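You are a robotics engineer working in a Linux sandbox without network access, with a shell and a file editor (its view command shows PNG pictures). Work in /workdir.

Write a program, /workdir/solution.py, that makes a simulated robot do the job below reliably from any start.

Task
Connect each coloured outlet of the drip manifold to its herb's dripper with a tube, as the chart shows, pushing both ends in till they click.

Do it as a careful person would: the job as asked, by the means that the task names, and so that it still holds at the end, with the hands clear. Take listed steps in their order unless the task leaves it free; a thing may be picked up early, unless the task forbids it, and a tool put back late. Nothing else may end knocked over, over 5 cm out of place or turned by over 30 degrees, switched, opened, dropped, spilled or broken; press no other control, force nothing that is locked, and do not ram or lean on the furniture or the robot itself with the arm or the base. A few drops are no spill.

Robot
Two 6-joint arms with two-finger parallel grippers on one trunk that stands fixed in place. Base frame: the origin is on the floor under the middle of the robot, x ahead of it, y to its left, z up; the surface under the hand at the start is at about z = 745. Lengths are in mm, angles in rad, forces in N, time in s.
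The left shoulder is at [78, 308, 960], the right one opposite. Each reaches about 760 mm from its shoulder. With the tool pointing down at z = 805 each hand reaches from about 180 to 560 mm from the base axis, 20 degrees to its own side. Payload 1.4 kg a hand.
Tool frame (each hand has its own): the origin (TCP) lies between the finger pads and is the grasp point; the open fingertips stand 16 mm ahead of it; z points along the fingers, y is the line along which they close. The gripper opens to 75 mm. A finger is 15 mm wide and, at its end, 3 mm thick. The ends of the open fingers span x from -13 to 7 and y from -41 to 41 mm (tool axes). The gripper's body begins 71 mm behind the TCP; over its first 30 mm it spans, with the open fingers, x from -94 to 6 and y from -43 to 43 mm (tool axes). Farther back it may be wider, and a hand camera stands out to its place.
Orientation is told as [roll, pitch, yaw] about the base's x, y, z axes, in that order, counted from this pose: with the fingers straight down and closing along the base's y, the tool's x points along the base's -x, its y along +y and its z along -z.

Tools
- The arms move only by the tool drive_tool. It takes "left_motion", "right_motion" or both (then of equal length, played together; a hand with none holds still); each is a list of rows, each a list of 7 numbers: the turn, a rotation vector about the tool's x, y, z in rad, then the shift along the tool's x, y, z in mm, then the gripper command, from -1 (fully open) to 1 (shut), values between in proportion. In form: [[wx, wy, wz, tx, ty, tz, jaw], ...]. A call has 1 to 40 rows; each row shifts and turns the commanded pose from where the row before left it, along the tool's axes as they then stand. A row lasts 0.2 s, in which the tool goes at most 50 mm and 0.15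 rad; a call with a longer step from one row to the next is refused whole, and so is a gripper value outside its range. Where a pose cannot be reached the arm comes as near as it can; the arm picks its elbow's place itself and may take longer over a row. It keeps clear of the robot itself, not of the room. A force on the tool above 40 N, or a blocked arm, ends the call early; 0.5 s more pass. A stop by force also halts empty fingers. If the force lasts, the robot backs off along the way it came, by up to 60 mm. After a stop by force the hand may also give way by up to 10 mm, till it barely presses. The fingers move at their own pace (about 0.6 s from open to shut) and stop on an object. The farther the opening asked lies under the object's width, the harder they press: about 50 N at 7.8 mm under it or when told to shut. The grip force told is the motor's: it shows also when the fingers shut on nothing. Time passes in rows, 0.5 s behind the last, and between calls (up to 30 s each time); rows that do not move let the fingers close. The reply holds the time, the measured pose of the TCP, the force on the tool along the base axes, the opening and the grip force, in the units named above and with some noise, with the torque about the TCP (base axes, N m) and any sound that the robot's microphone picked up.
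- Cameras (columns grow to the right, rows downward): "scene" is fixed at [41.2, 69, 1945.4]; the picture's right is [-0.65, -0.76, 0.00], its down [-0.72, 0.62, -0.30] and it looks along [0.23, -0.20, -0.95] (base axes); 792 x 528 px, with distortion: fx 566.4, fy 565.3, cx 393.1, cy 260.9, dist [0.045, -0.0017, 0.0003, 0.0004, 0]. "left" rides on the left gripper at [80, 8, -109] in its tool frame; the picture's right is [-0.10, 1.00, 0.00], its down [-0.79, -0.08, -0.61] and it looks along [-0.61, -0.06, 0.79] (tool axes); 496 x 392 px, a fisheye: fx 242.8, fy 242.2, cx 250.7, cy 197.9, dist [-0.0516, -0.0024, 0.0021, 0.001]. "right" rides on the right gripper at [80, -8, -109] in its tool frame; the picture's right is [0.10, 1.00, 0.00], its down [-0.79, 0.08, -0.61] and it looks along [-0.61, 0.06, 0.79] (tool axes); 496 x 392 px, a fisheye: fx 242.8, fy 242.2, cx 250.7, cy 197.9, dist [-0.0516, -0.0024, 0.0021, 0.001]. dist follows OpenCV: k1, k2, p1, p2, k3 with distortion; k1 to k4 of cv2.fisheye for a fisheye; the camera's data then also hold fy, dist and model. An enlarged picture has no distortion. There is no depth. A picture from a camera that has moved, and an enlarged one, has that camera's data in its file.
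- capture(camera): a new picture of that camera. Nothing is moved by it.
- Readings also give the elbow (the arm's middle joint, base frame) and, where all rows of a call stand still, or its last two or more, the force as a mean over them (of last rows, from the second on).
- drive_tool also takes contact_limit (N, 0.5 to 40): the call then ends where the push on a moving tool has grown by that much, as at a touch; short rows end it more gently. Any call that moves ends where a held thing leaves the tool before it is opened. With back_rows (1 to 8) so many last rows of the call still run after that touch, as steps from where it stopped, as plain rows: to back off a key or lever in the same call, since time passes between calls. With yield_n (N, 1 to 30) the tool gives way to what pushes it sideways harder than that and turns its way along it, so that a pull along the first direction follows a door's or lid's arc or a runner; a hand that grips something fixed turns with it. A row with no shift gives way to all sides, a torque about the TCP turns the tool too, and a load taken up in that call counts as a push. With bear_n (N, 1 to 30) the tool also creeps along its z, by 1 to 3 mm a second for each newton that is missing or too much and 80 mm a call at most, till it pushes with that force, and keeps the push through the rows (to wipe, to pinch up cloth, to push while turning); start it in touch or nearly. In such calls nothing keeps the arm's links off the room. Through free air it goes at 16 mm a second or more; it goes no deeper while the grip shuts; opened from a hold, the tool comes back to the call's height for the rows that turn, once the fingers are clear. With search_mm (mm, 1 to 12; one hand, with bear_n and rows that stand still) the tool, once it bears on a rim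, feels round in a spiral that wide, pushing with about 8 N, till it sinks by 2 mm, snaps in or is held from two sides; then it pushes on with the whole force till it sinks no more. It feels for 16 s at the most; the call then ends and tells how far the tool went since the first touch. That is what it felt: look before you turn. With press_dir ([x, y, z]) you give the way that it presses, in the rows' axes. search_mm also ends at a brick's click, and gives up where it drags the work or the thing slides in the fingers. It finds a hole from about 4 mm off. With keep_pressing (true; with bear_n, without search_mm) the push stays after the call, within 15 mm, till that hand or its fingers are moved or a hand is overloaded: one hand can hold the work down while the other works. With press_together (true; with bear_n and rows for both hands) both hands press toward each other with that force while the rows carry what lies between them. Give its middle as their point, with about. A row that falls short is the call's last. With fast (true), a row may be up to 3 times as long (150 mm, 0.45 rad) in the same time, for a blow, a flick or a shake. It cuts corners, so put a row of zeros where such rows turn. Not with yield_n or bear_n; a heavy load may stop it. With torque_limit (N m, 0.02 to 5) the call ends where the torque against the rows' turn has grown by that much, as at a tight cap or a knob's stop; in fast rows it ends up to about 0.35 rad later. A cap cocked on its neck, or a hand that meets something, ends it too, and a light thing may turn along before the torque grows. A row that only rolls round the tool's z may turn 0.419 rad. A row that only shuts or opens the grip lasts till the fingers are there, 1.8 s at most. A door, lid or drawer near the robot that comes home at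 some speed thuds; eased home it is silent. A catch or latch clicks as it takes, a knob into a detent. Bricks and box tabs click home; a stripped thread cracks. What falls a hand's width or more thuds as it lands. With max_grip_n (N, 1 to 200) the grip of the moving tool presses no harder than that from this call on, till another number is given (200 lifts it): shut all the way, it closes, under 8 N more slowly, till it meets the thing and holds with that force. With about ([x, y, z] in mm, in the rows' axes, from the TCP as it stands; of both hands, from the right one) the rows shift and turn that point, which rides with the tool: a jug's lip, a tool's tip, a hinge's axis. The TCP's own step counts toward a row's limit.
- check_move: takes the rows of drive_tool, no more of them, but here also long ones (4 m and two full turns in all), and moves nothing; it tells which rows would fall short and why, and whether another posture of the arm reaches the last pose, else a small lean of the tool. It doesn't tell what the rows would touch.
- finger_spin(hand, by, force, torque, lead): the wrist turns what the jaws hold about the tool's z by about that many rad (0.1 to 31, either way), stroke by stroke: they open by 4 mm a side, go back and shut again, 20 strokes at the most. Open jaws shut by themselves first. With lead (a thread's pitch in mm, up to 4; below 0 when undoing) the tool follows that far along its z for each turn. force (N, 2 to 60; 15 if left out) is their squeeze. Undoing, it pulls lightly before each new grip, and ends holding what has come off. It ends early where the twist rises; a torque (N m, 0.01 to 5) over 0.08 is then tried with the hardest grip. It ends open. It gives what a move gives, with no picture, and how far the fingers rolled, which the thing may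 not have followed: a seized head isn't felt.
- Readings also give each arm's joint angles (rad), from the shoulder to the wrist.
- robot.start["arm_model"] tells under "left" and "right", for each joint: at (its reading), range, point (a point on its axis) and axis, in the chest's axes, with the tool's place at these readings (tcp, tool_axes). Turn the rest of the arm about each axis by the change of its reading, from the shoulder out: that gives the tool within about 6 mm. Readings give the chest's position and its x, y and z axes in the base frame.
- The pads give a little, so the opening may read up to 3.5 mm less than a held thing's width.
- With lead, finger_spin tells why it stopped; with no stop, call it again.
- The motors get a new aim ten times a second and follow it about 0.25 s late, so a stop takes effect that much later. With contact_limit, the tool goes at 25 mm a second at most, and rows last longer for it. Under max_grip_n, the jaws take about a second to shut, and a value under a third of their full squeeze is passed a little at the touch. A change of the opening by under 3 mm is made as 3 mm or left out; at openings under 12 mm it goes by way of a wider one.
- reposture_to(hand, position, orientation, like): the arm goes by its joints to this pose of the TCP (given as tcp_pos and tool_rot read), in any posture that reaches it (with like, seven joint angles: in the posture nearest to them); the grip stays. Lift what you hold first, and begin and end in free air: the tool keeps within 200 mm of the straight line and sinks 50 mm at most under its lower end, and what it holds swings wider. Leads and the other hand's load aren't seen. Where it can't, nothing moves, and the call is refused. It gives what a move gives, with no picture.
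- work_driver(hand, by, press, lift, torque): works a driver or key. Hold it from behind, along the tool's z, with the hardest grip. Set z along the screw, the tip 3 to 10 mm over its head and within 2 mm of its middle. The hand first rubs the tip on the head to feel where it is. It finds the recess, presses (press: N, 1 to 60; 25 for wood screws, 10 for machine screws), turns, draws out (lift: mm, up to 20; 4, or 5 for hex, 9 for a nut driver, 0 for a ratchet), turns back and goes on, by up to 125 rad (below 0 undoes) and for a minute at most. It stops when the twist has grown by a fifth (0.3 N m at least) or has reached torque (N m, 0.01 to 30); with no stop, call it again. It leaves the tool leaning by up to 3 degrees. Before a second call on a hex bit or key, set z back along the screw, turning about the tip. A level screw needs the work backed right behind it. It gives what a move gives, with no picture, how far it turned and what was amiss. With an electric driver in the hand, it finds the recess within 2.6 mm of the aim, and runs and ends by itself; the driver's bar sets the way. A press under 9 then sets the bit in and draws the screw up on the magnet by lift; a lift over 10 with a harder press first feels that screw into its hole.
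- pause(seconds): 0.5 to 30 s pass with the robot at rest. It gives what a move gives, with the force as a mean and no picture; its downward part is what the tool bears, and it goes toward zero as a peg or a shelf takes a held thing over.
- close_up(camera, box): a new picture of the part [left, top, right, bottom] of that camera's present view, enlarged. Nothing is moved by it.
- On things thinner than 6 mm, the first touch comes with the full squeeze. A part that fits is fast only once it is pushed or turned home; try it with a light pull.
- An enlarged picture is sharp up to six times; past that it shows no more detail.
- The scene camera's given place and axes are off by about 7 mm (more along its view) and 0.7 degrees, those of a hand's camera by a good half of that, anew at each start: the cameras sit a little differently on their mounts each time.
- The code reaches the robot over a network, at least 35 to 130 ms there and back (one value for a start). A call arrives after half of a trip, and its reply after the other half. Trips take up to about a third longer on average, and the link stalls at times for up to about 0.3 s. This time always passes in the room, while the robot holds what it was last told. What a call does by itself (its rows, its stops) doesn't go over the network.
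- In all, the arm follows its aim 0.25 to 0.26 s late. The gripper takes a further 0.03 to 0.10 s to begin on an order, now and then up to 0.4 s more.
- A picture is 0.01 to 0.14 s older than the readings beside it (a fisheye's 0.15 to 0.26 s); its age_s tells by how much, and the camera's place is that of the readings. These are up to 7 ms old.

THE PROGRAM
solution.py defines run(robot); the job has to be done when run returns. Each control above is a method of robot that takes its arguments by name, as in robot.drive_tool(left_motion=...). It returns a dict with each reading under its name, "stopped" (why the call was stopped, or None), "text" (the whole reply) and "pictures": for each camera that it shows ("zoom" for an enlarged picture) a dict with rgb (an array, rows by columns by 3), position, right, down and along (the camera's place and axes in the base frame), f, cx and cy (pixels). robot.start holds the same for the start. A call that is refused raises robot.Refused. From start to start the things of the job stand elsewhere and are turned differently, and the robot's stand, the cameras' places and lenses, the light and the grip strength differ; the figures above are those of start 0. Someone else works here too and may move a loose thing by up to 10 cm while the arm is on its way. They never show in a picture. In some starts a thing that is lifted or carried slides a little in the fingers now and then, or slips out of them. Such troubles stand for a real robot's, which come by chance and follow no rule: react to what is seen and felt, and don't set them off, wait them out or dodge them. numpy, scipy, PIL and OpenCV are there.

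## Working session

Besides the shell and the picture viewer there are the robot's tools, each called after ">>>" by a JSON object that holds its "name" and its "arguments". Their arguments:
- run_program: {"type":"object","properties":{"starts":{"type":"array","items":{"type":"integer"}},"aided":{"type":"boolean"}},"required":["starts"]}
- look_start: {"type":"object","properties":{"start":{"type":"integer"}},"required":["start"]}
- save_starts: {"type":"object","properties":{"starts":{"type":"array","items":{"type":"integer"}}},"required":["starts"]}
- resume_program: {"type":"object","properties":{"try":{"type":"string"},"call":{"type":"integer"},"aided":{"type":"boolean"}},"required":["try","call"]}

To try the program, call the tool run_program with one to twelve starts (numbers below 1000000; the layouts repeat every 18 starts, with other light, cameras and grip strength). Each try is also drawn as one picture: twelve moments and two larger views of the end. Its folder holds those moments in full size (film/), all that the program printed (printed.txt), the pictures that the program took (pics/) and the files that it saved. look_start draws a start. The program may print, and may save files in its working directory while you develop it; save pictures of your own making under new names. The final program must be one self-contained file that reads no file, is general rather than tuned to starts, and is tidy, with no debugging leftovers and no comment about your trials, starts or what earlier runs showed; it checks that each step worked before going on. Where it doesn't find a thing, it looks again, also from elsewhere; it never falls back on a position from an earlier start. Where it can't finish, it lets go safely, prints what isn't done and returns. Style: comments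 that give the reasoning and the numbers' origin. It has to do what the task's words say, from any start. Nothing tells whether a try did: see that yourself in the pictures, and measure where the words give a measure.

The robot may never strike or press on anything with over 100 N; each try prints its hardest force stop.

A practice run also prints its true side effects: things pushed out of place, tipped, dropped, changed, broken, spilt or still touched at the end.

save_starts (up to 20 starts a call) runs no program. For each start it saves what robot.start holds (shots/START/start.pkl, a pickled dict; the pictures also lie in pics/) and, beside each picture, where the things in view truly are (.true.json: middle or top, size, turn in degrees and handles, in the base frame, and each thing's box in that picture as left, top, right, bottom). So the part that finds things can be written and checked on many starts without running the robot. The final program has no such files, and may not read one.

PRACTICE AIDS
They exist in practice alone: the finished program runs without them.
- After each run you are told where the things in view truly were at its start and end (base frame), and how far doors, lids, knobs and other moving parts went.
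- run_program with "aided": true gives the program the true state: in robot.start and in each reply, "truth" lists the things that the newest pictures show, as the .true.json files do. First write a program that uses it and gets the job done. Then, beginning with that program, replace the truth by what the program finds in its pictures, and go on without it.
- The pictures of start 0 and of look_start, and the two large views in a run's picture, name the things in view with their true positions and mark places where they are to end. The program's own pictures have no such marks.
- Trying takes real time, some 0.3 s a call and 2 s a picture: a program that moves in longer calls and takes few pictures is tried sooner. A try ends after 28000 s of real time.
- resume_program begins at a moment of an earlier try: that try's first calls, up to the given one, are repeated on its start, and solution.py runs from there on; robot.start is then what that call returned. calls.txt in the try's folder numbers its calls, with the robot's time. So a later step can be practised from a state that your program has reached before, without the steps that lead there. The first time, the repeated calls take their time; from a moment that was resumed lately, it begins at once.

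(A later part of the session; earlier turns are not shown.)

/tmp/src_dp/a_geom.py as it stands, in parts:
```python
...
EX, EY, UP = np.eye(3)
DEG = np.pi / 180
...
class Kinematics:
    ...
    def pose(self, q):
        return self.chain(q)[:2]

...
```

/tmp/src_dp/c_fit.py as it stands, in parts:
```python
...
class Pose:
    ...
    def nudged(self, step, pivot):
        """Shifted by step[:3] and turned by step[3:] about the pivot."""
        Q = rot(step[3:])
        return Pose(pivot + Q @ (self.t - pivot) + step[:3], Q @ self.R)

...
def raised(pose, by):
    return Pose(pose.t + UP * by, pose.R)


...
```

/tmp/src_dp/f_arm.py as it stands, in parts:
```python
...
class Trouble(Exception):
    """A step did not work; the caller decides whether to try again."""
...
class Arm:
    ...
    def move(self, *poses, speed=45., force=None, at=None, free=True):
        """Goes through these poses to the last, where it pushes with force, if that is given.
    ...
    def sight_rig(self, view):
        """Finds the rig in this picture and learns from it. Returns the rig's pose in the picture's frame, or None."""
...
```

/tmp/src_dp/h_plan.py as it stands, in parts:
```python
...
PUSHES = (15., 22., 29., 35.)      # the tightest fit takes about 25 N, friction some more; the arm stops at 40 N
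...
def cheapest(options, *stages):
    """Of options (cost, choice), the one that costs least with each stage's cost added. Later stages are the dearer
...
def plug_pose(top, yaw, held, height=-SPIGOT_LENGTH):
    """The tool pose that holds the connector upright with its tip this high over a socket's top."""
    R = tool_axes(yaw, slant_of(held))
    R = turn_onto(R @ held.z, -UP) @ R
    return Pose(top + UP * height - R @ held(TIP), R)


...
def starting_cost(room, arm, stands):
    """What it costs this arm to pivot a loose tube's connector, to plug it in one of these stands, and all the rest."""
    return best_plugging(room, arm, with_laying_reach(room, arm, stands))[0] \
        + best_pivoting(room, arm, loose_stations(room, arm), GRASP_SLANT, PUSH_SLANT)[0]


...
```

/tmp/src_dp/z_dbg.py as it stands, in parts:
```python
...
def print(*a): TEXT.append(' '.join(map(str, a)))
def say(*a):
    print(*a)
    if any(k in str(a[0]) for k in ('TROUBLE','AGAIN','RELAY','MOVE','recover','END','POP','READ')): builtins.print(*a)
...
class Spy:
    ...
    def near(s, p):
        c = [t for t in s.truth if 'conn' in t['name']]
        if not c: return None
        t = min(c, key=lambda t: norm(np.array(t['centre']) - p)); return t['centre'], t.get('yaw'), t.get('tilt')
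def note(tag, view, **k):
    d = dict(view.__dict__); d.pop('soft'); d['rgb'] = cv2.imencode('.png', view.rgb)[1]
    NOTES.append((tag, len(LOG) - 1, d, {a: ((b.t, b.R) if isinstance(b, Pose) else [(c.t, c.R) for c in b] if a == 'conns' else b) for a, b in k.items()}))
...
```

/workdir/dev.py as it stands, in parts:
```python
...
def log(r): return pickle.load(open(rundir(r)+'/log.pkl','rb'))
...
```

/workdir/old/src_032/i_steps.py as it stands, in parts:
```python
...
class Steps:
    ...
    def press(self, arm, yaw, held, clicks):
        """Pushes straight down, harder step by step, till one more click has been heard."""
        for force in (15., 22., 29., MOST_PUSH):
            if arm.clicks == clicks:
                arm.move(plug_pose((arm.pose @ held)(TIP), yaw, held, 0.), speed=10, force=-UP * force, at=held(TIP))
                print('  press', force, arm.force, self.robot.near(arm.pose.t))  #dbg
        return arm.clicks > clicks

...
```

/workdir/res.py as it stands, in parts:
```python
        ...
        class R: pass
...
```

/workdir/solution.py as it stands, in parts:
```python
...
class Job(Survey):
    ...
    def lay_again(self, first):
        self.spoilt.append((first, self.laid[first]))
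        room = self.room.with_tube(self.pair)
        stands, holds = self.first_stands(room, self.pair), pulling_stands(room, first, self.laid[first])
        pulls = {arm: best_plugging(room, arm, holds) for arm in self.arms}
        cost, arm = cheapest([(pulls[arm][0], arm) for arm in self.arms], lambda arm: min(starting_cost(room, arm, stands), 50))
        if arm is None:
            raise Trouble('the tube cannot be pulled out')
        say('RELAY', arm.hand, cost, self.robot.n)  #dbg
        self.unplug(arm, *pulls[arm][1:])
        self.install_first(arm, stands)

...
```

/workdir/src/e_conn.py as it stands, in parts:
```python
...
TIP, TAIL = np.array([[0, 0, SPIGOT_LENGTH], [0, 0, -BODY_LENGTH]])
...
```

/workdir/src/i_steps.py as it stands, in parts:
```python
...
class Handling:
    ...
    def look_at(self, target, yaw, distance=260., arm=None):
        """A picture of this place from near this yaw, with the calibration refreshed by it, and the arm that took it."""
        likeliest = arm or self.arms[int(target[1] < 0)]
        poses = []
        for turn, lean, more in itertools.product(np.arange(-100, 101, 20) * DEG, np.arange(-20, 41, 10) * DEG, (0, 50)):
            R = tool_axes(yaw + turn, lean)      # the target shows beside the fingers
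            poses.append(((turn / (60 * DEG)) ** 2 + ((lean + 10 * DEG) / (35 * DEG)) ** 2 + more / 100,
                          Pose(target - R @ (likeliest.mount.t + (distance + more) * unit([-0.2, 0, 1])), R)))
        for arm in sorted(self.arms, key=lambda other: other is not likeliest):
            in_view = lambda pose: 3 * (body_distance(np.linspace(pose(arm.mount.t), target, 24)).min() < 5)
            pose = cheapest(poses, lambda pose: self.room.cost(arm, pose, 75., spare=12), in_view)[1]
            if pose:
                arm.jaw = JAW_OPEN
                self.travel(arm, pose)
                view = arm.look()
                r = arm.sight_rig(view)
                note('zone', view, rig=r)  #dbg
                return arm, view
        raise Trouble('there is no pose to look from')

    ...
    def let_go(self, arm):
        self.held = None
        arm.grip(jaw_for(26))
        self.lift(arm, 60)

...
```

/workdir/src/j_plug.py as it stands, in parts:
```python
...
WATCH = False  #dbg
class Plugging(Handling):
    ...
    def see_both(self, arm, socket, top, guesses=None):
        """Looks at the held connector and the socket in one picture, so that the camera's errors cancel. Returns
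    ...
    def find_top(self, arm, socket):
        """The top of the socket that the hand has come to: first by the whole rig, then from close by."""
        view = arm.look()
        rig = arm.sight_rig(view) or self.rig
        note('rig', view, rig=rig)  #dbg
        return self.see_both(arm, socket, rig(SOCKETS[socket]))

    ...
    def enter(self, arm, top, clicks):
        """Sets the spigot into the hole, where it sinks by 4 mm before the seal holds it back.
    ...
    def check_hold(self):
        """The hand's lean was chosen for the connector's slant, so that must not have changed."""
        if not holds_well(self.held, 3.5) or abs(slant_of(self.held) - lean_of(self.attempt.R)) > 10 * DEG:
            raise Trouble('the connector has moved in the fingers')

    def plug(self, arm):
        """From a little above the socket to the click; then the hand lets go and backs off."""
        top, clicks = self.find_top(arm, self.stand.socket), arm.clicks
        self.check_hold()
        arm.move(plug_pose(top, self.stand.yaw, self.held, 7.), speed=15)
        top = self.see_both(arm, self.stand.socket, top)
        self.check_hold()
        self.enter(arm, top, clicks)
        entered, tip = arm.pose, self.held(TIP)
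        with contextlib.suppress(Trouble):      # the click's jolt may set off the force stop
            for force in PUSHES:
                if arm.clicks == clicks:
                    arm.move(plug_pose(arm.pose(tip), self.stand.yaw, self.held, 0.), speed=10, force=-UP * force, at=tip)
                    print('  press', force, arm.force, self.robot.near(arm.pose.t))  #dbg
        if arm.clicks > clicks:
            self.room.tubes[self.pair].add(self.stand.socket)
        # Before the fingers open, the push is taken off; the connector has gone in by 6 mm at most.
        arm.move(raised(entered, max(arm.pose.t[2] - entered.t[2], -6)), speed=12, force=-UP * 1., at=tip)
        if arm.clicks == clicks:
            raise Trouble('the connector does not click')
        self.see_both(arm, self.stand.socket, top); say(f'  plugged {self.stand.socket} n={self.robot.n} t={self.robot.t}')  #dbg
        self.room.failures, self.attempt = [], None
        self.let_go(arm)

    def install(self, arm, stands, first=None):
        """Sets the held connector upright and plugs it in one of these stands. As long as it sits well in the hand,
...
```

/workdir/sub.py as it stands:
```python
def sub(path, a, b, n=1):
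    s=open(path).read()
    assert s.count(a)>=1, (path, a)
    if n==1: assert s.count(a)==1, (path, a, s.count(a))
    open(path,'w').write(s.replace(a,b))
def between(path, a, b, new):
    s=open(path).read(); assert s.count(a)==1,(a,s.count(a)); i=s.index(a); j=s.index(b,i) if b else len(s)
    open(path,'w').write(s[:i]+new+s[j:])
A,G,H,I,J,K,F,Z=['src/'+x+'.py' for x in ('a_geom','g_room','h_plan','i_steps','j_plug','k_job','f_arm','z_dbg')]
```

```bash
cd /workdir; cp -r src old/src_043; python - <<'E'
from sub import *
sub(J, '''    def plug(self, arm):
''', '''    def press(self, arm, force, rock=0.):
        """Pushes the spigot down where it stands, with the hand rocked about the tip by so many degrees."""
        tip = self.held(TIP)
        upright = plug_pose(arm.pose(tip), self.stand.yaw, self.held, 0.)
        rocked = upright.nudged(np.r_[0, 0, 0, -rock * DEG * upright.R[:, 1]], arm.pose(tip))
        arm.move(rocked, speed=10, force=-UP * force, at=tip)
        print('  press', force, rock, arm.force, arm.pose(tip), self.robot.near(arm.pose.t))  #dbg

    def plug(self, arm):
''')
E
grep -n "def nudged" -A8 src/c_fit.py src/b_cam.py
cat > b1.py <<'E'
def body(J, arm, robot):
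    import builtins
    def z(): robot.capture(camera=arm.hand); return robot.near(arm.pose.t)
    tip=J.held(TIP)
    builtins.print('start', arm.pose(tip), arm.force, z())
    for f, r in [(22,0),(22,0),(25,3),(25,-3),(29,0),(3,0)]:
        J.press(arm,f,r); builtins.print(f, r, arm.pose(tip), arm.force, arm.clicks, z())
    J.let_go(arm); builtins.print(z())
E
python res.py 43:104 523 b1.py; python - <<'E'
exec(open('/workdir/dev.py').read())
# travel of the hand between entry and click, for all plugs
for r in ('43:104','43:107','43:103'):
    L=log(r); out=[]
    for n,(name,k,rep) in enumerate(L):
        if 'snap' in str(rep.get('heard','')):
            h='left' if 'left_motion' in k else 'right'
            out.append((n,[round(L[m][2][h+'_tcp_pos'][2]-L[n][2][h+'_tcp_pos'][2],1) for m in range(n-4,n+2) if h+'_tcp_pos' in L[m][2]], rep[h+'_wrist_force'][2]))
    print(r); [print('  ',o) for o in out]
E
```

```text
src/c_fit.py:20:    def nudged(self, step, pivot):
src/c_fit.py-21-        """Shifted by step[:3] and turned by step[3:] about the pivot."""
src/c_fit.py-22-        Q = rot(step[3:])
src/c_fit.py-23-        return Pose(pivot + Q @ (self.t - pivot) + step[:3], Q @ self.R)
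src/c_fit.py-24-
src/c_fit.py-25-    @property
src/c_fit.py-26-    def z(self):
src/c_fit.py-27-        return self.R[:, 2]
src/c_fit.py-28-
43:104
   (86, [12.7, 10.2, 8.5, 3.2, 0.0, 7.2], 30.1)
   (138, [15.4, 14.4, 8.8, 5.8, 0.0, 3.3], 18.0)
   (173, [13.5, 13.5, 8.2, 5.5, 0.0, 1.6], 16.4)
   (227, [14.8, 13.8, 7.2, 4.5, 0.0, 2.7], 18.2)
   (310, [13.9, 12.2, 6.0, 4.2, 0.0, 0.8], 14.5)
   (411, [14.8, 13.0, 7.4, 4.8, 0.0, 1.4], 15.7)
   (523, [11.3, 11.5, 4.7, 3.2, 0.0, 0.4], 14.0)
   (580, [11.3, 8.4, 5.3, 0.0, 2.2], 19.6)
   (647, [11.8, 8.6, 5.9, 0.0, 3.2], 19.7)
   (681, [15.7, 8.8, 7.2, 4.0, 0.0, 2.9], 23.5)
   (740, [14.3, 13.3, 8.8, 5.2, 0.0, 2.0], 19.4)
   (820, [16.8, 16.1, 9.0, 5.6, 0.0, 3.4], 19.6)
   (872, [12.6, 13.3, 6.8, 4.6, 0.0, 1.1], 16.1)
   (978, [16.0, 14.8, 8.6, 5.1, 0.0, 2.2], 20.2)
   (1057, [14.7, 13.7, 8.0, 4.9, 0.0, 1.5], 18.0)
   (1088, [12.9, 13.7, 7.9, 5.1, 0.0, 2.1], 19.1)
   (1156, [13.9, 12.5, 7.6, 0.0, 7.1], 19.1)
   (1242, [15.0, 14.2, 7.1, 4.9, 0.0, 1.6], 19.2)
43:107
   (86, [14.7, 11.8, 9.8, 3.8, 0.0, 9.0], 29.5)
   (137, [15.7, 14.2, 8.1, 5.6, 0.0, 3.3], 17.8)
   (174, [13.9, 10.2, 6.0, 0.0, 7.5], 25.0)
   (250, [15.4, 15.3, 9.4, 6.7, 0.0, 3.9], 21.0)
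   (308, [8.3, 5.7, 0.0, 1.9], 13.6)
   (366, [10.6, 8.2, 4.8, 0.0, 5.6], 24.4)
   (421, [15.7, 10.7, 8.3, 5.0, 0.0, 4.4], 23.1)
   (477, [14.0, 12.3, 8.1, 4.8, 0.0, 2.4], 19.7)
   (568, [17.3, 14.8, 8.6, 6.1, 0.0, 3.5], 17.5)
   (601, [11.6, 9.3, 5.4, 0.0, 5.6], 21.6)
   (659, [16.7, 14.6, 7.7, 4.8, 0.0, 1.9], 20.8)
   (715, [15.6, 13.0, 8.0, 5.3, 0.0, 2.9], 20.9)
   (749, [19.9, 17.0, 11.1, 7.4, 0.0, 4.9], 19.3)
   (808, [14.9, 14.6, 8.1, 5.5, 0.0, 1.4], 19.0)
   (860, [11.1, 7.7, 5.1, 0.0, 2.3], 18.9)
   (916, [20.6, 18.6, 11.5, 7.4, 0.0, 6.3], 19.7)
   (971, [11.1, 8.6, 5.4, 0.0, 1.6], 17.5)
43:103
   (97, [13.3, 13.4, 8.8, 5.5, 0.0, 3.6], 19.1)
   (154, [13.8, 17.5, 8.9, 5.6, 0.0, 3.7], 21.2)
   (203, [18.1, 16.0, 10.3, 6.1, 0.0, 4.5], 20.7)
   (268, [13.7, 15.8, 7.7, 5.0, 0.0, 1.8], 18.9)
   (322, [17.0, 16.4, 8.9, 5.7, 0.0, 4.0], 19.9)
   (389, [12.1, 10.6, 6.7, 0.0, 5.1], 19.2)
   (448, [15.8, 15.1, 8.2, 5.3, 0.0, 3.2], 19.5)
   (506, [15.2, 15.4, 9.0, 5.4, 0.0, 3.8], 20.5)
   (571, [13.4, 15.4, 8.6, 5.6, 0.0, 3.0], 18.7)
   (605, [13.6, 16.3, 8.4, 5.1, 0.0, 2.9], 18.8)
   (663, [18.1, 16.0, 8.2, 5.1, 0.0, 3.0], 18.3)
   (730, [12.8, 11.0, 7.2, 0.0, 5.1], 19.7)
   (766, [9.9, 8.4, 5.6, 0.0, 2.5], 18.4)
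   (823, [15.4, 15.6, 8.7, 5.5, 0.0, 2.8], 18.7)
   (881, [15.2, 15.0, 8.2, 5.9, 0.0, 2.9], 18.4)
   (958, [9.3, 9.0, 5.8, 0.0, 2.9], 19.2)
   (1008, [15.9, 14.4, 8.3, 5.4, 0.0, 2.2], 18.0)
```

>>> {"name": "resume_program", "arguments": {"try": "043_start104", "call": 523, "aided": true}}

```text
start 104: the program ran to its end; ended at 737 s after 16 calls; force stops 0; side effects: none; picture: runs/044_start104/film.png
truly, at the start (base frame, mm): drip tube middle [396.0, 161.0, 749.0]; tube connector middle [236.0, 166.0, 752.0], turned -92.0 degrees; tube connector middle [556.0, 154.0, 752.0], turned -92.0 degrees; drip tube middle [451.0, -461.0, 749.0]; tube connector middle [290.0, -462.0, 752.0], turned -90.0 degrees; tube connector middle [611.0, -461.0, 752.0], turned -90.0 degrees; drip tube middle [407.0, 219.0, 749.0]; tube connector middle [247.0, 229.0, 752.0], turned -93.0 degrees; tube connector middle [567.0, 210.0, 752.0], turned -93.0 degrees; drip tube middle [338.0, -563.0, 749.0]; tube connector middle [184.0, -608.0, 752.0], turned -78.0 degrees; tube connector middle [488.0, -510.0, 752.0], turned -71.0 degrees; drip tube middle [339.0, 241.0, 749.0]; tube connector middle [179.0, 240.0, 752.0], turned -90.0 degrees; tube connector middle [499.0, 240.0, 752.0], turned -90.0 degrees; drip tube middle [379.0, -590.0, 751.0]
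truly, at the end (base frame, mm): drip tube middle [396.0, 158.0, 749.0]; tube connector middle [236.0, 163.0, 752.0], turned -95.0 degrees; tube connector middle [556.0, 155.0, 752.0], turned -92.0 degrees; drip tube middle [288.0, -325.0, 898.0]; tube connector middle [230.0, -262.0, 807.0], turned 118.0 degrees; drip tube middle [406.0, 202.0, 750.0]; tube connector middle [246.0, 204.0, 753.0], turned 90.0 degrees; tube connector middle [565.0, 190.0, 753.0], turned 82.0 degrees; drip tube middle [302.0, -327.0, 895.0]; tube connector middle [335.0, -298.0, 856.0], turned -126.0 degrees; tube connector middle [230.0, -318.0, 808.0], turned 107.0 degrees; drip tube middle [339.0, 240.0, 749.0]; tube connector middle [179.0, 240.0, 752.0], turned -91.0 degrees; tube connector middle [499.0, 241.0, 752.0], turned -90.0 degrees; drip tube middle [286.0, -140.0, 874.0]; tube connector middle [230.0, -94.0, 807.0], turned 50.0 degrees
start [ 218.4 -272.   789.4] [ 2.   1.1 14. ] ([230.0, -262.0, 809.0], 118.0, 1)
22 0 [ 218.2 -272.1  787.6] [-1.1  1.5 18.5] 7 ([230.0, -262.0, 807.0], 118.0, 1)
22 0 [ 218.2 -272.3  787.5] [ 0.5  1.  20.3] 7 ([230.0, -262.0, 807.0], 118.0, 1)
25 3 [ 215.2 -271.9  786.7] [ 1.9 -0.2 23.5] 7 ([229.0, -262.0, 807.0], 117.0, 2)
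25 -3 [ 216.7 -272.5  785.9] [-1.4  2.  25.2] 7 ([231.0, -262.0, 807.0], 118.0, 3)
29 0 [ 213.7 -272.4  784.9] [ 1.5  1.  27.1] 7 ([230.0, -262.0, 807.0], 118.0, 1)
3 0 [ 219.1 -271.2  788.2] [-0.2  1.   9. ] 7 ([230.0, -262.0, 807.0], 118.0, 1)
([230.0, -262.0, 807.0], 118.0, 0)
```

```bash
cd /workdir; grep -n "^ *22[5-9]\|^ *23[0-2]" runs/043_start107/calls.txt | cut -c1-140;  grep -n "^ *36[3-9]\|^ *37[0-1]" runs/043_start104/calls.txt | cut -c1-140
cat > b1.py <<'E'
def body(J, arm, robot):
    import builtins
    def z(): robot.capture(camera=arm.hand); return robot.near(arm.pose.t)
    tip=J.held(TIP); c=arm.clicks
    builtins.print('start', arm.pose(tip), arm.force, z())
    for f, r in [(29,5),(29,-5),(35,0),(35,5)]:
        if arm.clicks==c: J.press(arm,f,r); builtins.print(f, r, arm.pose(tip), arm.force, arm.clicks, z())
    builtins.print(z())
E
python res.py 43:107 229 b1.py
```

```text
225:225 350.6 s drive_tool
226:226 350.7 s close_up
227:227 352.1 s drive_tool
228:228 353.5 s drive_tool
229:229 354.9 s drive_tool
230:230 356.0 s drive_tool
231:231 358.4 s drive_tool
232:232 358.5 s close_up
363:363 542.1 s drive_tool
364:364 543.1 s drive_tool
365:365 545.3 s drive_tool
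366:366 546.7 s drive_tool
367:367 547.8 s drive_tool
368:368 549.0 s drive_tool
369:369 550.2 s drive_tool
370:370 552.6 s drive_tool
371:371 552.7 s close_up
```

>>> {"name": "resume_program", "arguments": {"try": "043_start107", "call": 229, "aided": true}}

```text
start 107: the program ran to its end; ended at 356 s after 4 calls; force stops 0; side effects: drip tube a is still touched; picture: runs/045_start107/film.png
truly, at the start (base frame, mm): drip tube middle [459.0, 156.0, 749.0]; tube connector middle [299.0, 159.0, 752.0], turned -91.0 degrees; tube connector middle [619.0, 152.0, 752.0], turned -91.0 degrees; drip tube middle [424.0, -434.0, 749.0]; tube connector middle [264.0, -440.0, 752.0], turned -88.0 degrees; tube connector middle [584.0, -428.0, 752.0], turned -88.0 degrees; drip tube middle [394.0, 196.0, 749.0]; tube connector middle [234.0, 198.0, 752.0], turned -90.0 degrees; tube connector middle [554.0, 195.0, 752.0], turned -90.0 degrees; drip tube middle [374.0, -511.0, 749.0]; tube connector middle [215.0, -518.0, 752.0], turned -87.0 degrees; tube connector middle [534.0, -503.0, 752.0], turned -87.0 degrees; drip tube middle [472.0, 222.0, 749.0]; tube connector middle [314.0, 246.0, 752.0], turned -99.0 degrees; tube connector middle [630.0, 196.0, 752.0], turned -99.0 degrees; drip tube middle [407.0, -573.0, 749.0]
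truly, at the end (base frame, mm): drip tube middle [459.0, 156.0, 749.0]; tube connector middle [299.0, 159.0, 752.0], turned -91.0 degrees; tube connector middle [619.0, 152.0, 752.0], turned -91.0 degrees; drip tube middle [424.0, -433.0, 749.0]; tube connector middle [264.0, -439.0, 752.0], turned -87.0 degrees; tube connector middle [583.0, -427.0, 752.0], turned -88.0 degrees; drip tube middle [394.0, 196.0, 749.0]; tube connector middle [234.0, 198.0, 752.0], turned -90.0 degrees; tube connector middle [554.0, 195.0, 752.0], turned -90.0 degrees; drip tube middle [314.0, -145.0, 855.0]; tube connector middle [279.0, -94.0, 807.0], turned 87.0 degrees; tube connector middle [384.0, -224.0, 855.0], turned 48.0 degrees; drip tube middle [472.0, 222.0, 749.0]; tube connector middle [314.0, 246.0, 752.0], turned -99.0 degrees; tube connector middle [630.0, 196.0, 752.0], turned -99.0 degrees; drip tube middle [341.0, -393.0, 852.0]
start [ 366.7 -315.3  833.2] [ 1.7  0.7 25. ] ([384.0, -224.0, 855.0], 48.0, 3)
29 5 [ 366.9 -311.8  828.5] [ 0.2 -0.2 26.3] 4 ([384.0, -224.0, 855.0], 48.0, 3)
([384.0, -224.0, 855.0], 48.0, 3)
```

```bash
cd /workdir; python res.py 43:104 368 b1.py
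```

```text
(no output)
```

>>> {"name": "resume_program", "arguments": {"try": "043_start104", "call": 368, "aided": true}}

```text
start 104: the program crashed; ended at 550 s after 2 calls; force stops 1, the hardest at 40 N; side effects: drip tube a is still touched; drip tube is still touched; drip tube is still touched; picture: runs/046_start104/film.png
truly, at the start (base frame, mm): drip tube middle [396.0, 161.0, 749.0]; tube connector middle [236.0, 166.0, 752.0], turned -92.0 degrees; tube connector middle [556.0, 154.0, 752.0], turned -92.0 degrees; drip tube middle [451.0, -461.0, 749.0]; tube connector middle [290.0, -462.0, 752.0], turned -90.0 degrees; tube connector middle [611.0, -461.0, 752.0], turned -90.0 degrees; drip tube middle [407.0, 219.0, 749.0]; tube connector middle [247.0, 229.0, 752.0], turned -93.0 degrees; tube connector middle [567.0, 210.0, 752.0], turned -93.0 degrees; drip tube middle [338.0, -563.0, 749.0]; tube connector middle [184.0, -608.0, 752.0], turned -78.0 degrees; tube connector middle [488.0, -510.0, 752.0], turned -71.0 degrees; drip tube middle [339.0, 241.0, 749.0]; tube connector middle [179.0, 240.0, 752.0], turned -90.0 degrees; tube connector middle [499.0, 240.0, 752.0], turned -90.0 degrees; drip tube middle [379.0, -590.0, 751.0]
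truly, at the end (base frame, mm): drip tube middle [396.0, 158.0, 749.0]; tube connector middle [236.0, 163.0, 752.0], turned -95.0 degrees; tube connector middle [556.0, 155.0, 752.0], turned -92.0 degrees; drip tube middle [306.0, -473.0, 843.0]; tube connector middle [334.0, -373.0, 855.0], turned 170.0 degrees; drip tube middle [406.0, 202.0, 750.0]; tube connector middle [246.0, 204.0, 753.0], turned 90.0 degrees; tube connector middle [565.0, 190.0, 753.0], turned 82.0 degrees; drip tube middle [301.0, -320.0, 885.0]; tube connector middle [335.0, -298.0, 856.0], turned -125.0 degrees; tube connector middle [229.0, -318.0, 808.0], turned 106.0 degrees; drip tube middle [339.0, 240.0, 749.0]; tube connector middle [179.0, 240.0, 752.0], turned -91.0 degrees; tube connector middle [499.0, 241.0, 752.0], turned -90.0 degrees; drip tube middle [286.0, -140.0, 874.0]; tube connector middle [230.0, -94.0, 807.0], turned 50.0 degrees
start [ 313.8 -383.3  832. ] [ 2.4 -0.5 23.9] ([334.0, -373.0, 858.0], 170.0, 6)
Traceback (most recent call last):
  File "solution.py", line 2709, in run
    try: body(J,J.working,robot)
         ~~~~^^^^^^^^^^^^^^^^^^^
  File "solution.py", line 2718, in body
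    if arm.clicks==c: J.press(arm,f,r); builtins.print(f, r, arm.pose(tip), arm.force, arm.clicks, z())
                      ~~~~~~~^^^^^^^^^
  File "solution.py", line 2114, in press
    arm.move(rocked, speed=10, force=-UP * force, at=tip)
    ~~~~~~~~^^^^^^^^^^^^^^^^^^^^^^^^^^^^^^^^^^^^^^^^^^^^^
  File "solution.py", line 1107, in move
    self.drive(self.path_through(commands, speed))
    ~~~~~~~~~~^^^^^^^^^^^^^^^^^^^^^^^^^^^^^^^^^^^^
  File "solution.py", line 1075, in drive
    raise Trouble(reply['stopped'] or 'the arm fell short')
<run_path>.Trouble: stopped in row 3 (right hand): the force on the tool passed its limit at 40 N (the readings are from after the stop); the commanded pose is now the measured one
```

```bash
cd /workdir; python - <<'E'
from sub import *
between(J, '''    def plug(self, arm):
''', '''    def install(self''', '''    def push_home(self, arm, clicks):
        """Pushes harder and harder till the click, and then once more, as that comes up to 2 mm before the bottom.

        A picture tells the slant to about 5 degrees only, and a spigot that stands askew jams. So the harder pushes
        are also tried with the hand rocked either way.
        """
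        entered, tip, rock = arm.pose, self.held(TIP), 0
        pushes = [(force, rock) for force in PUSHES for rock in ((0, 5, -5) if force > 25 else (0,))]
        with contextlib.suppress(Trouble):      # the click's jolt may set off the force stop
            while pushes and arm.clicks == clicks:
                force, rock = pushes.pop(0)
                self.press(arm, force, rock)
        if arm.clicks > clicks:
            self.room.tubes[self.pair].add(self.stand.socket)
        with contextlib.suppress(Trouble):
            if arm.clicks > clicks and arm.pose(tip)[2] < entered(tip)[2] + 1:
                self.press(arm, PUSHES[1], rock)
        # Before the fingers open, the push is taken off; the connector has gone in by 6 mm at most.
        arm.move(raised(entered, max(arm.pose.t[2] - entered.t[2], -6)), speed=12, force=-UP * 1., at=tip)
        if arm.clicks == clicks:
            raise Trouble('the connector does not click')

    def plug(self, arm):
        """From a little above the socket to the click; then the hand lets go and backs off."""
        top, clicks = self.find_top(arm, self.stand.socket), arm.clicks
        self.check_hold()
        arm.move(plug_pose(top, self.stand.yaw, self.held, 7.), speed=15)
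        top = self.see_both(arm, self.stand.socket, top)
        self.check_hold()
        self.enter(arm, top, clicks)
        self.push_home(arm, clicks)
        self.see_both(arm, self.stand.socket, top); say(f'  plugged {self.stand.socket} n={self.robot.n} t={self.robot.t}')  #dbg
        self.room.failures, self.attempt = [], None
        self.let_go(arm)

''')
E
sed -n '/def press/,/def install/p' src/j_plug.py | tail -22; cat src/b_cam.py src/c_fit.py src/d_rig.py src/e_read.py
```

```text
        with contextlib.suppress(Trouble):
            if arm.clicks > clicks and arm.pose(tip)[2] < entered(tip)[2] + 1:
                self.press(arm, PUSHES[1], rock)
        # Before the fingers open, the push is taken off; the connector has gone in by 6 mm at most.
        arm.move(raised(entered, max(arm.pose.t[2] - entered.t[2], -6)), speed=12, force=-UP * 1., at=tip)
        if arm.clicks == clicks:
            raise Trouble('the connector does not click')

    def plug(self, arm):
        """From a little above the socket to the click; then the hand lets go and backs off."""
        top, clicks = self.find_top(arm, self.stand.socket), arm.clicks
        self.check_hold()
        arm.move(plug_pose(top, self.stand.yaw, self.held, 7.), speed=15)
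        top = self.see_both(arm, self.stand.socket, top)
        self.check_hold()
        self.enter(arm, top, clicks)
        self.push_home(arm, clicks)
        self.see_both(arm, self.stand.socket, top); say(f'  plugged {self.stand.socket} n={self.robot.n} t={self.robot.t}')  #dbg
        self.room.failures, self.attempt = [], None
        self.let_go(arm)

    def install(self, arm, stands, first=None):


# ---------------------------------------------------------------- pictures

class View:
    """A picture with its camera's place, axes and lens."""

    def __init__(self, picture):
        self.rgb = np.ascontiguousarray(picture['rgb'])
        self.position = np.array(picture['position'], float)
        u, _, vt = np.linalg.svd(np.stack([picture[k] for k in ('right', 'down', 'along')], 1))
        self.axes = u @ vt
        self.focal = np.array([picture['f'], picture.get('fy', picture['f'])], float)
        self.centre = np.array([picture['cx'], picture['cy']], float)
        self.dist = np.array(picture['dist'], float) if 'dist' in picture else None
        self.fisheye = picture.get('model') == 'fisheye'
        self.size = np.array(self.rgb.shape[1::-1])
        self.soft = cv2.GaussianBlur(self.rgb.astype(np.float32), (0, 0), 0.7)

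    def project(self, points):
        local = (np.asarray(points, float) - self.position) @ self.axes
        xy, z, d = local[..., :2], local[..., 2:], self.dist
        if self.fisheye:
            r = np.linalg.norm(xy, axis=-1, keepdims=True) + 1e-9
            t = np.minimum(np.arctan2(r, z), 1.6)
            xy = xy / r * t * (1 + t ** 2 * (d[0] + t ** 2 * (d[1] + t ** 2 * (d[2] + t ** 2 * d[3]))))
        else:
            xy = xy / np.maximum(z, 1.)
            if d is not None:
                r2 = np.minimum((xy ** 2).sum(-1, keepdims=True), 2.)
                xy = xy * (1 + r2 * (d[0] + r2 * d[1]) + 2 * (xy @ d[[3, 2]])[..., None]) + r2 * d[[3, 2]]
        return xy * self.focal + self.centre

    def rays(self, pixels):
        xy = (np.atleast_2d(pixels) - self.centre) / self.focal
        if self.dist is not None:
            undo = cv2.fisheye.undistortPoints if self.fisheye else cv2.undistortPoints
            xy = undo(xy[:, None], np.eye(3), self.dist).reshape(-1, 2)
        return unit(np.c_[xy, np.ones(len(xy))] @ self.axes.T)

    def on_level(self, pixels, z):
        """Where the rays of these pixels meet the level plane at height z."""
        rays = self.rays(pixels)
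        return self.position + rays * (z - self.position[2]) / np.minimum(rays[:, 2:], -1e-3)

    def shows(self, points, border=3):
        """Which points fall inside the picture; a fisheye is black beyond about 63 degrees off its axis."""
        pixels = self.project(points)
        ahead = unit(np.asarray(points, float) - self.position) @ self.axes[:, 2] > np.cos(61 * DEG)
        return ahead & np.all((pixels >= border) & (pixels <= self.size - 1 - border), -1)

    def pixels_per_mm(self, point):
        return self.focal[0] / norm(point - self.position)

    def box_around(self, points, border):
        """A square part of the picture that holds the points with border mm to spare."""
        points = np.atleast_2d(points)
        pixels = self.project(points)
        half = np.ptp(pixels, axis=0).max() / 2 + border * self.pixels_per_mm(points.mean(0))
        half = np.clip(half, self.size[0] / 14, self.size[1] / 2 - 1)      # past six times, zoom shows nothing more
        middle = np.clip((pixels.min(0) + pixels.max(0)) / 2, half, self.size - half)
        return [int(x) for x in (*(middle - half), *(middle + half))]

    def sample(self, pixels, image=None):
        grid = np.asarray(pixels, np.float32)
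        flat = grid if grid.ndim == 3 else grid.reshape(-1, 1, 2)
        out = cv2.remap(self.soft if image is None else image, flat, None, cv2.INTER_LINEAR,
                        borderMode=cv2.BORDER_REPLICATE)
        return out.reshape(grid.shape[:-1] + out.shape[2:])

    def flatten(self, corner, right, down, columns, rows, image=None):
        """A plane seen square-on: right and down are the steps in mm from one pixel to the next."""
        i, j = np.meshgrid(np.arange(columns), np.arange(rows))
        return self.sample(self.project(corner + i[..., None] * right + j[..., None] * down), image)


# ---------------------------------------------------------------- fitting known shapes to edges

class Pose:
    """A rigid placement: world = R @ own + t."""

    def __init__(self, t, R=np.eye(3)):
        self.t, self.R = np.array(t, float), np.array(R, float)

    def __call__(self, points):
        return np.asarray(points, float) @ self.R.T + self.t

    def __matmul__(self, other):
        return Pose(self(other.t), self.R @ other.R)

    def inverse(self):
        return Pose(-self.R.T @ self.t, self.R.T)

    def nudged(self, step, pivot):
        """Shifted by step[:3] and turned by step[3:] about the pivot."""
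        Q = rot(step[3:])
        return Pose(pivot + Q @ (self.t - pivot) + step[:3], Q @ self.R)

    @property
    def z(self):
        return self.R[:, 2]


def raised(pose, by):
    return Pose(pose.t + UP * by, pose.R)


def pixel_rates(view, points, pivot):
    """Pixels moved by each point for each of the six parts of a nudge: shape (points, 2, 6)."""
    pixels = view.project(points)
    moves = [e + 0 * points for e in np.eye(3)] + [np.cross(e, points - pivot) for e in np.eye(3)]
    sizes = [1e-2] * 3 + [1e-4] * 3
    return np.stack([(view.project(points + s * m) - pixels) / s for s, m in zip(sizes, moves)], -1)


def edge_normals(view, points, tangents):
    pixels = view.project(points)
    along = unit(view.project(points + 0.05 * tangents) - pixels)
    return pixels, np.stack([along[:, 1], -along[:, 0]], 1)


def find_edges(view, pixels, normals, reach, gate=None):
    """The best colour step along each normal within reach: its offset in pixels and a weight from 0 to 1."""
    step = 0.5 if reach < 4 else 1.
    d = np.arange(-np.ceil(reach / step) - 4, np.ceil(reach / step) + 5) * step
    line = pixels[:, None] + d[None, :, None] * normals[:, None]
    side = np.stack([-normals[:, 1], normals[:, 0]], 1)[:, None]
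    colours = (view.sample(line - side) + view.sample(line) + view.sample(line + side)) / 3
    before, after = colours[:, 3:-5], colours[:, 5:-3]
    contrast = np.linalg.norm(after - before, axis=2) / step / (np.linalg.norm(after + before, axis=2) / 2 + 40)
    d = d[4:-4]
    score = np.sqrt(contrast) * np.exp(-0.5 * (d / reach) ** 2)
    if gate is not None:
        score = score * gate(colours[:, :-8], colours[:, 8:])
    score[:, 1:-1] *= (contrast[:, 1:-1] >= contrast[:, :-2]) & (contrast[:, 1:-1] > contrast[:, 2:])
    i, k = score[:, 1:-1].argmax(1) + 1, np.arange(len(pixels))
    a, b, c = contrast[k, i - 1], contrast[k, i], contrast[k, i + 1]
    offset = d[i] + step * np.clip(0.5 * (a - c) / (a - 2 * b + c - 1e-9), -0.5, 0.5)
    return offset, np.clip((score[k, i] - 0.12) / 0.15, 0, 1)


def fit_edges(views, outline, pose, pivot, firmness, reaches, anchor=None):
    """Nudges pose till the shape's edges lie on the pictures' edges.

    outline(view, pose) gives groups of points, tangents, weights and a colour gate; firmness is the 6 x 6
    information with which the pose is tied to anchor. Returns the pose, the share of edge points that fit, and the information gained.
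    """
    anchor = anchor or pose
    for reach in reaches:
        rates, offsets, weights, full = [], [], [], 1e-9
        for view in views:
            for points, tangents, weight, gate in outline(view, pose):
                seen = view.shows(points) & (weight > 0)
                if seen.any():
                    pixels, normals = edge_normals(view, points[seen], tangents[seen])
                    offset, strength = find_edges(view, pixels, normals, reach, gate)
                    rates.append(np.einsum('ni,nij->nj', normals, pixel_rates(view, points[seen], pivot)))
                    offsets.append(offset)
                    weights.append(strength * weight[seen])
                    full += weight[seen].sum()
        if not rates:
            return pose, 0., np.zeros((6, 6))
        rates, offsets, weights = (np.concatenate(x) for x in (rates, offsets, weights))
        back = anchor @ pose.inverse()
        pull = firmness @ np.r_[back(pivot) - pivot, rotvec(back.R)]
        step = np.zeros(6)
        for scale in np.maximum(reach / np.array([1, 2, 3, 4]), 0.5):
            trust = weights / (1 + ((offsets - rates @ step) / scale) ** 2) ** 1.5
            gained = (rates.T * trust) @ rates
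            step = np.linalg.solve(firmness + gained, pull + (rates.T * trust) @ offsets)
        pose = pose.nudged(step, pivot)
    close = np.abs(offsets - rates @ step) < max(0.8, reach / 2.5)
    return pose, float((weights * close).sum() / full), gained


def spread(shift, turn):
    """Information of a pose that is known to shift (mm) and turn (degrees), each one number or three."""
    return np.diag(1 / np.r_[np.ones(3) * shift, np.ones(3) * np.multiply(turn, DEG)] ** 2)


# ---------------------------------------------------------------- manifold and planter

# Sizes of the parts, measured in pictures from the hand cameras. The rig's own frame has its origin on the table
# under the middle outlet and x toward the planter.
TABLE = 745.
COUNT = 7
OUTLET_PITCH, OUTLET_TOP = 56., 52.
DRIPPER_PITCH, DRIPPER_TOP, DRIPPER_BACK = 74., 100., 105.
SOCKET_SIZES = [(12.1, 13.8)] * COUNT + [(11.2, 16.2)] * COUNT      # radius and height
SOCKETS = np.array([[0, OUTLET_PITCH * (3 - i), OUTLET_TOP] for i in range(COUNT)] +
                   [[DRIPPER_BACK, DRIPPER_PITCH * (3 - i), DRIPPER_TOP] for i in range(COUNT)])


def socket_edges(eye, index, n):
    """Points and tangents on the visible edges of an upright socket, all in the rig's frame, and their weights."""
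    top, (radius, height) = SOCKETS[index], SOCKET_SIZES[index]
    toward = eye - top
    facing = azimuth_of(toward)
    graze = np.arccos(min(1., radius / np.hypot(toward[0], toward[1])))
    angles = np.r_[(np.arange(n) + 0.5) * 2 * np.pi / n - np.pi, np.linspace(-0.85, 0.85, n // 3) * graze]
    drop = np.r_[np.zeros(n), np.full(n // 3, height)]
    weight = np.r_[np.where(np.abs(angles[:n]) < graze, 0.6, 1.), np.full(n // 3, float(graze > 0.5))]
    sides = max(1, n // 10)
    angles = np.r_[angles, [graze] * sides, [-graze] * sides]
    drop = np.r_[drop, np.tile((np.arange(sides) + 0.5) / sides * height, 2)]
    weight = np.r_[weight, np.full(2 * sides, float(graze > 0.8))]
    out = np.stack([np.cos(facing + angles), np.sin(facing + angles), 0 * angles], 1)
    tangents = np.cross(UP, out)
    tangents[-2 * sides:] = UP
    return top + radius * out - drop[:, None] * UP, tangents, weight


def rig_outline(which, hidden=None):
    def outline(view, pose):
        eye = pose.inverse()(view.position)
        parts = [socket_edges(eye, i, int(np.clip(20 * view.pixels_per_mm(pose(SOCKETS[i])), 12, 70)))
                 for i in which]
        points, tangents, weights = (np.concatenate(x) for x in zip(*parts))
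        points = pose(points)
        return [(points, tangents @ pose.R.T, weights * ~hidden(view, points) if hidden else weights, None)]
    return outline


def socket_matches(view, slopes, pose, index, reach):
    """Shifts in the picture, up to reach pixels, at which a socket's outline lies on edges, with their merits."""
    points, tangents, weights = socket_edges(pose.inverse()(view.position), index, 24)
    pixels, normals = edge_normals(view, pose(points), tangents @ pose.R.T)
    size = 2 * reach + 1
    total = np.zeros((size, size), np.float32)
    for pixel, normal, weight in zip(pixels, normals, weights):
        direction = int(round(azimuth_of(normal) / np.pi * len(slopes))) % len(slopes)
        total += weight * cv2.getRectSubPix(slopes[direction], (size, size), tuple(map(float, pixel)))
    total /= weights.sum()
    rows, columns = np.nonzero((total >= cv2.dilate(total, np.ones((5, 5)))) & (total > 0.3))
    best = np.argsort(-total[rows, columns])[:6]
    return [(np.array([columns[k] - reach, rows[k] - reach], float), float(total[rows[k], columns[k]])) for k in best]


def edge_slopes(view):
    """For eight directions, how clearly each pixel lies on an edge across that direction (0 to 1)."""
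    image = np.log(view.soft + 25)
    dx, dy = cv2.Sobel(image, cv2.CV_32F, 1, 0) / 8, cv2.Sobel(image, cv2.CV_32F, 0, 1) / 8
    whole = np.sqrt((dx ** 2 + dy ** 2).sum(2)) + 1e-6
    slopes = []
    for angle in np.arange(8) * np.pi / 8:
        part = np.linalg.norm(float(np.cos(angle)) * dx + float(np.sin(angle)) * dy, axis=2)
        slopes.append(cv2.GaussianBlur((part / whole) ** 4 * whole / (whole + 0.04), (0, 0), 0.7))
    return slopes


def locate_rig(view, guess, shift, turn, hidden=None):
    """The rig's pose in a hand camera's picture, from a guess good to shift (mm) and turn (degrees about the camera).

    The sockets are matched one after the other, each match narrowing where the next may lie; the best chains are
    kept. Returns the pose, the matched sockets and the information gained, or None with fewer than four matches.
    """
    tops = guess(SOCKETS)
    usable = view.shows(tops, 0) & (unit(view.position - tops) @ guess.z > 0.15)
    if hidden:
        usable &= ~hidden(view, tops)
    rates = pixel_rates(view, tops, view.position)
    slopes = edge_slopes(view)
    prior = np.linalg.inv(spread(shift, turn))
    chains = [(0., np.zeros(6), prior, [])]
    for i in sorted(np.flatnonzero(usable), key=lambda i: norm(tops[i] - view.position)):
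        J = rates[i]
        reach = int(np.clip(2.8 * np.sqrt(np.diag(J @ prior @ J.T).max()) + 2, 4, 60))
        matches = socket_matches(view, slopes, guess, i, reach)
        grown = list(chains)
        for merit, mean, cover, used in chains:
            doubt = J @ cover @ J.T + np.eye(2) * (0.8 + 0.04 * norm(J @ mean)) ** 2
            inverse = np.linalg.inv(doubt)
            gain = cover @ J.T @ inverse
            for offset, quality in matches:
                miss = offset - J @ mean
                worth = 22 * (quality - 0.25) - 0.5 * miss @ inverse @ miss - 0.5 * np.log(np.linalg.det(doubt))
                if worth > -2:
                    grown.append((merit + worth, mean + gain @ miss, cover - gain @ J @ cover, used + [i]))
        chains = sorted(grown, key=lambda chain: -chain[0])[:40]
    _, mean, _, used = chains[0]
    if len(used) < 4:
        return None
    pose, _, gained = fit_edges([view], rig_outline(used, hidden), guess.nudged(mean, view.position), view.position,
                                spread(shift, turn), (3, 2, 1.5), guess)
    return pose, used, gained


def shifted(image, dx, dy):
    return cv2.warpAffine(image, np.float32([[1, 0, dx], [0, 1, dy]]), image.shape[1::-1],
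                          flags=cv2.INTER_LINEAR | cv2.WARP_INVERSE_MAP)


def search_rig(view):
    """The rig's pose from an overview, as two rows of seven evenly spaced discs."""
    corner, cell = np.array([100., -700., TABLE]), 2.

    def discs(height):
        plan = view.flatten(corner + UP * height, cell * EX, cell * EY, 300, 700)
        plan = cv2.GaussianBlur(np.log(plan + 12), (0, 0), 1.5)
        ring = lambda mm, n: np.stack([shifted(plan, *(mm / cell * heading(a))[:2]) for a in np.arange(n) * 2 * np.pi / n])
        face, around = ring(6.6, 8), ring(21, 12)
        colour = face.mean(0)
        steps = np.linalg.norm(around - colour, axis=3) * (0.3 + 0.7 * (around.max(3) < colour.max(2) + 0.1))
        rough = np.linalg.norm(face - colour, axis=3).mean(0)
        return np.sqrt(np.clip(np.sort(steps, axis=0)[2:8].mean(0) - 1.5 * rough, 0, None))

    def row(likeness, pitch, yaw):
        at = lambda k: shifted(likeness, *(k * pitch / cell * heading(yaw + np.pi / 2))[:2])
        return np.mean([at(k) for k in range(-3, 4)], 0) - 0.5 * np.mean([at(k + 0.5) for k in range(-4, 4)], 0)

    outlets, drippers, best = discs(OUTLET_TOP), discs(DRIPPER_TOP), (-np.inf, None)
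    for yaw in np.arange(-12, 13) * DEG:
        behind = cv2.dilate(row(drippers, DRIPPER_PITCH, yaw), np.ones((5, 5), np.uint8))
        total = row(outlets, OUTLET_PITCH, yaw) + shifted(behind, *(DRIPPER_BACK / cell * heading(yaw))[:2])
        j, i = np.unravel_index(total.argmax(), total.shape)
        if total[j, i] > best[0]:
            best = float(total[j, i]), Pose(corner + cell * np.array([i, j, 0]), rot(UP * yaw))
    return best[1]


# ---------------------------------------------------------------- reading the chart

# The chart leans back by 30 degrees. Its own frame has the origin on the table under the middle between its top dots,
# and x away from the reader. Each dot is followed by a dash and a herb's name.
CHART_RIGHT, CHART_DOWN = -EY, -np.sin(30 * DEG) * EX - np.cos(30 * DEG) * UP
DOT_RADIUS, LINE_PITCH, NAME_FROM, NAME_TO = 15.5, 37.5, 39., 180.
DOTS = np.array([[0, 102.5 - 205 * (i // 4), 212.] + (i % 4) * LINE_PITCH * CHART_DOWN for i in range(COUNT)])
LABELS = SOCKETS[COUNT:] * [0, 1, 0] + [75, 0, 61]      # on the planter before each dripper, 68 by 24 mm


def on_chart(radius, count):
    angles = np.arange(count) * 2 * np.pi / count
    return radius * (np.outer(np.cos(angles), CHART_RIGHT) + np.outer(np.sin(angles), CHART_DOWN))


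def chart_outline(hidden):
    def outline(view, pose):
        ring = on_chart(DOT_RADIUS, 16)
        points = pose(np.vstack([dot + ring for dot in DOTS]))
        tangents = np.tile(np.roll(ring, 4, 0) / DOT_RADIUS, (COUNT, 1)) @ pose.R.T
        return [(points, tangents, 1. * ~hidden(view, points) if hidden else np.ones(len(points)), None)]
    return outline


def search_chart(view, rig):
    """The chart's pose somewhere behind the planter, as coloured dots on light paper, and how clear they are."""
    corner, cell = rig([240, -400, 0]), 3.

    def dot_likeness(height):
        at = lambda offsets: np.stack([np.log(view.flatten(corner + UP * height + offset, cell * EX, cell * EY, 130, 267) + 25)
                                       for offset in offsets])
        face, paper = at(on_chart(8, 5)), at(on_chart(23, 8)[1::2])
        rough = lambda samples: np.linalg.norm(samples - samples.mean(0), axis=3).mean(0)
        step = paper.mean(0) - face.mean(0)
        return np.sqrt(np.clip(np.minimum(np.ptp(step, axis=2), step.max(2)) - 1.5 * rough(face) - 1.5 * rough(paper), 0, 1))

    maps, best = {height: dot_likeness(height) for height in set(DOTS[:, 2])}, (-np.inf, None)
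    for yaw in np.arange(-30, 31, 1.5) * DEG:
        total = np.mean([shifted(maps[dot[2]], *(rot(UP * yaw) @ dot / cell)[:2]) for dot in DOTS], 0)
        j, i = np.unravel_index(total.argmax(), total.shape)
        if total[j, i] > best[0]:
            best = float(total[j, i]), Pose(corner + cell * np.array([i, j, 0]), rot(UP * yaw))
    return best[1], best[0]


def fit_chart(view, chart, hidden=None):
    middle = chart(DOTS.mean(0))
    reaches = np.array([7, 5, 3, 2, 1.5]) * view.pixels_per_mm(middle)
    return fit_edges([view], chart_outline(hidden), chart, middle, spread(10, 3), reaches)[:2]


def patch(view, pose, middle, down, width, height, hidden):
    """How light a rectangle of this pose is, seen square-on at two pixels a mm; None unless all of it shows."""
    right, down, middle = pose.R @ -EY, pose.R @ down, pose(middle)
    corner = middle - width / 2 * right - height / 2 * down
    points = np.array([corner + a * right + b * down for a in np.linspace(2, width - 2, 12) for b in (3, height - 3)])
    if not view.shows(points, 0).all() or (hidden and hidden(view, points).any()):
        return None
    return view.flatten(corner, right / 2, down / 2, int(2 * width), int(2 * height)).mean(2)


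def cut_out(name):
    """The word in a line of the chart, with a narrow border and with the shadows taken off the paper."""
    paper = cv2.GaussianBlur(cv2.dilate(name, np.ones((15, 15))), (0, 0), 5)
    ink = 1 - name / paper
    inked = ink >= 0.55 * ink[:, :100].max()
    columns = np.flatnonzero(inked.any(0))
    columns = columns[:np.argmax(np.r_[np.diff(columns), 99] > 16) + 1]      # a wider gap ends the word
    rows = np.flatnonzero(inked[:, columns].any(1))
    return (1 - ink)[max(rows[0] - 4, 0):rows[-1] + 5, max(columns[0] - 3, 0):columns[-1] + 4]


def word_match(word, label):
    """At best 1. The labels have the chart's type, scaled till the word is 52 to 61 mm wide."""
    sizes = [(width, round(width * word.shape[0] / word.shape[1])) for width in range(104, 129, 2)]
    scaled = [cv2.GaussianBlur(cv2.resize(word, size, interpolation=cv2.INTER_AREA), (0, 0), 1) for size in sizes]
    return max((cv2.matchTemplate(label, s, cv2.TM_CCOEFF_NORMED).max() for s in scaled if len(s) <= len(label)), default=0)


def tint(view, points):
    colour = np.median(view.sample(view.project(points)), 0)
    return colour / (colour.max() + 1e-6)


def assignment(merits):
    """The best one-to-one choice of a column for each row, its least merit, and by how much it beats any other."""
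    rows, columns = linear_sum_assignment(-merits)
    others = [merits - 10 * np.outer(rows == i, rows == columns[i]) for i in rows]
    lead = merits[rows, columns].sum() - max(other[linear_sum_assignment(-other)].sum() for other in others)
    return columns, merits[rows, columns].min(), lead


class Reading:
    """Gathers what pictures show of chart, outlets and labels, till that tells which outlet feeds which dripper."""

    def __init__(self):
        self.dots, self.names, self.outlets, self.labels = ([[] for _ in range(COUNT)] for _ in range(4))

    def see_chart(self, view, chart, hidden=None):
        for i, dot in enumerate(DOTS):
            name = patch(view, chart, dot + (NAME_FROM + NAME_TO) / 2 * CHART_RIGHT, CHART_DOWN, NAME_TO - NAME_FROM, 30, hidden)
            if name is not None and patch(view, chart, dot, CHART_DOWN, 20, 20, hidden) is not None:
                self.names[i].append(cut_out(name))
                self.dots[i].append(tint(view, chart(dot + on_chart(7, 8))))

    def see_outlets(self, view, rig, hidden):
        for i, top in enumerate(SOCKETS[:COUNT]):
            ring = rig(top + 7.5 * np.array([heading(a) for a in np.arange(0, 360, 45) * DEG]))
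            if view.shows(ring).all() and not hidden(view, ring).any() and unit(view.position - ring[0])[2] > 0.5:
                self.outlets[i].append(tint(view, ring))

    def see_labels(self, view, rig, hidden):
        for i, middle in enumerate(LABELS):
            label = patch(view, rig, middle, -UP, 76, 30, hidden)
            if label is not None:
                self.labels[i].append(label)

    def pairs(self):
        """Each outlet with its dripper, or None while there is any doubt."""
        if not all(self.dots + self.outlets + self.labels):
            return None
        dots, outlets = (np.array([np.median(tints, 0) for tints in things]) for things in (self.dots, self.outlets))
        lines, colour_match, colour_lead = assignment(-np.linalg.norm(outlets[:, None] - dots, axis=2))
        drippers, match, lead = assignment(np.array([[max(word_match(*both) for both in itertools.product(names, labels))
                                                      for labels in self.labels] for names in self.names]))
        say('READ', lines, drippers, np.round([colour_match, colour_lead, match, lead], 2).tolist())  #dbg
        if colour_match < -0.5 or colour_lead < 0.15 or match < 0.6 or lead < 0.25:
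            return None
        return [(outlet, COUNT + int(drippers[line])) for outlet, line in enumerate(lines)]
```

```bash
cd /workdir; python - <<'E'
from sub import *
sub(I, '''                r = arm.sight_rig(view)
                note('zone', view, rig=r)  #dbg
''', '''                arm.sight_rig(view)
                note('zone', view, rig=self.rig)  #dbg
''')
sub(K, '''        cost, arm = cheapest([(pulls[arm][0], arm) for arm in self.arms], lambda arm: min(starting_cost(room, arm, stands), 50))
''', '''        arm = cheapest([(pulls[arm][0], arm) for arm in self.arms], lambda arm: min(starting_cost(room, arm, stands), 50))[1]
''')
sub(K, "say('RELAY', arm.hand, cost, self.robot.n)", "say('RELAY', arm.hand, self.robot.n)")
E
cat > clean.py <<'E'
# python clean.py -> final.py (the sources without their debug lines)
import glob, re
text = ''.join(open(f).read() for f in sorted(glob.glob('/workdir/src/[a-y]_*.py')))
text = ''.join(l for l in text.splitlines(True) if not l.rstrip().endswith('#dbg'))
open('/workdir/final.py', 'w').write(text)
compile(text, 'final.py', 'exec')
assert not re.search(r'\b(say|note|WATCH|film|hanging)\(', text)
print(len(text.splitlines()), 'lines;', sum(len(l) > 120 for l in text.splitlines()), 'over 120; longest', max(map(len, text.splitlines())))
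E
python clean.py; python -m pyflakes final.py; python -m pycodestyle --max-line-length=140 final.py | head; grep -n "print(" final.py; awk 'length>125 {print FILENAME":"FNR": "length}' final.py | wc -l
```

```text
2596 lines; 55 over 120; longest 139
2593:                print(f'Not done: the tube from outlet {outlet + 1} to dripper {dripper - COUNT + 1}, counted from the left.')
2595:        print(f'Not done: no tube is connected, because {trouble}.')
19
python3.13: No module named pyflakes
python3.13: No module named pycodestyle
```

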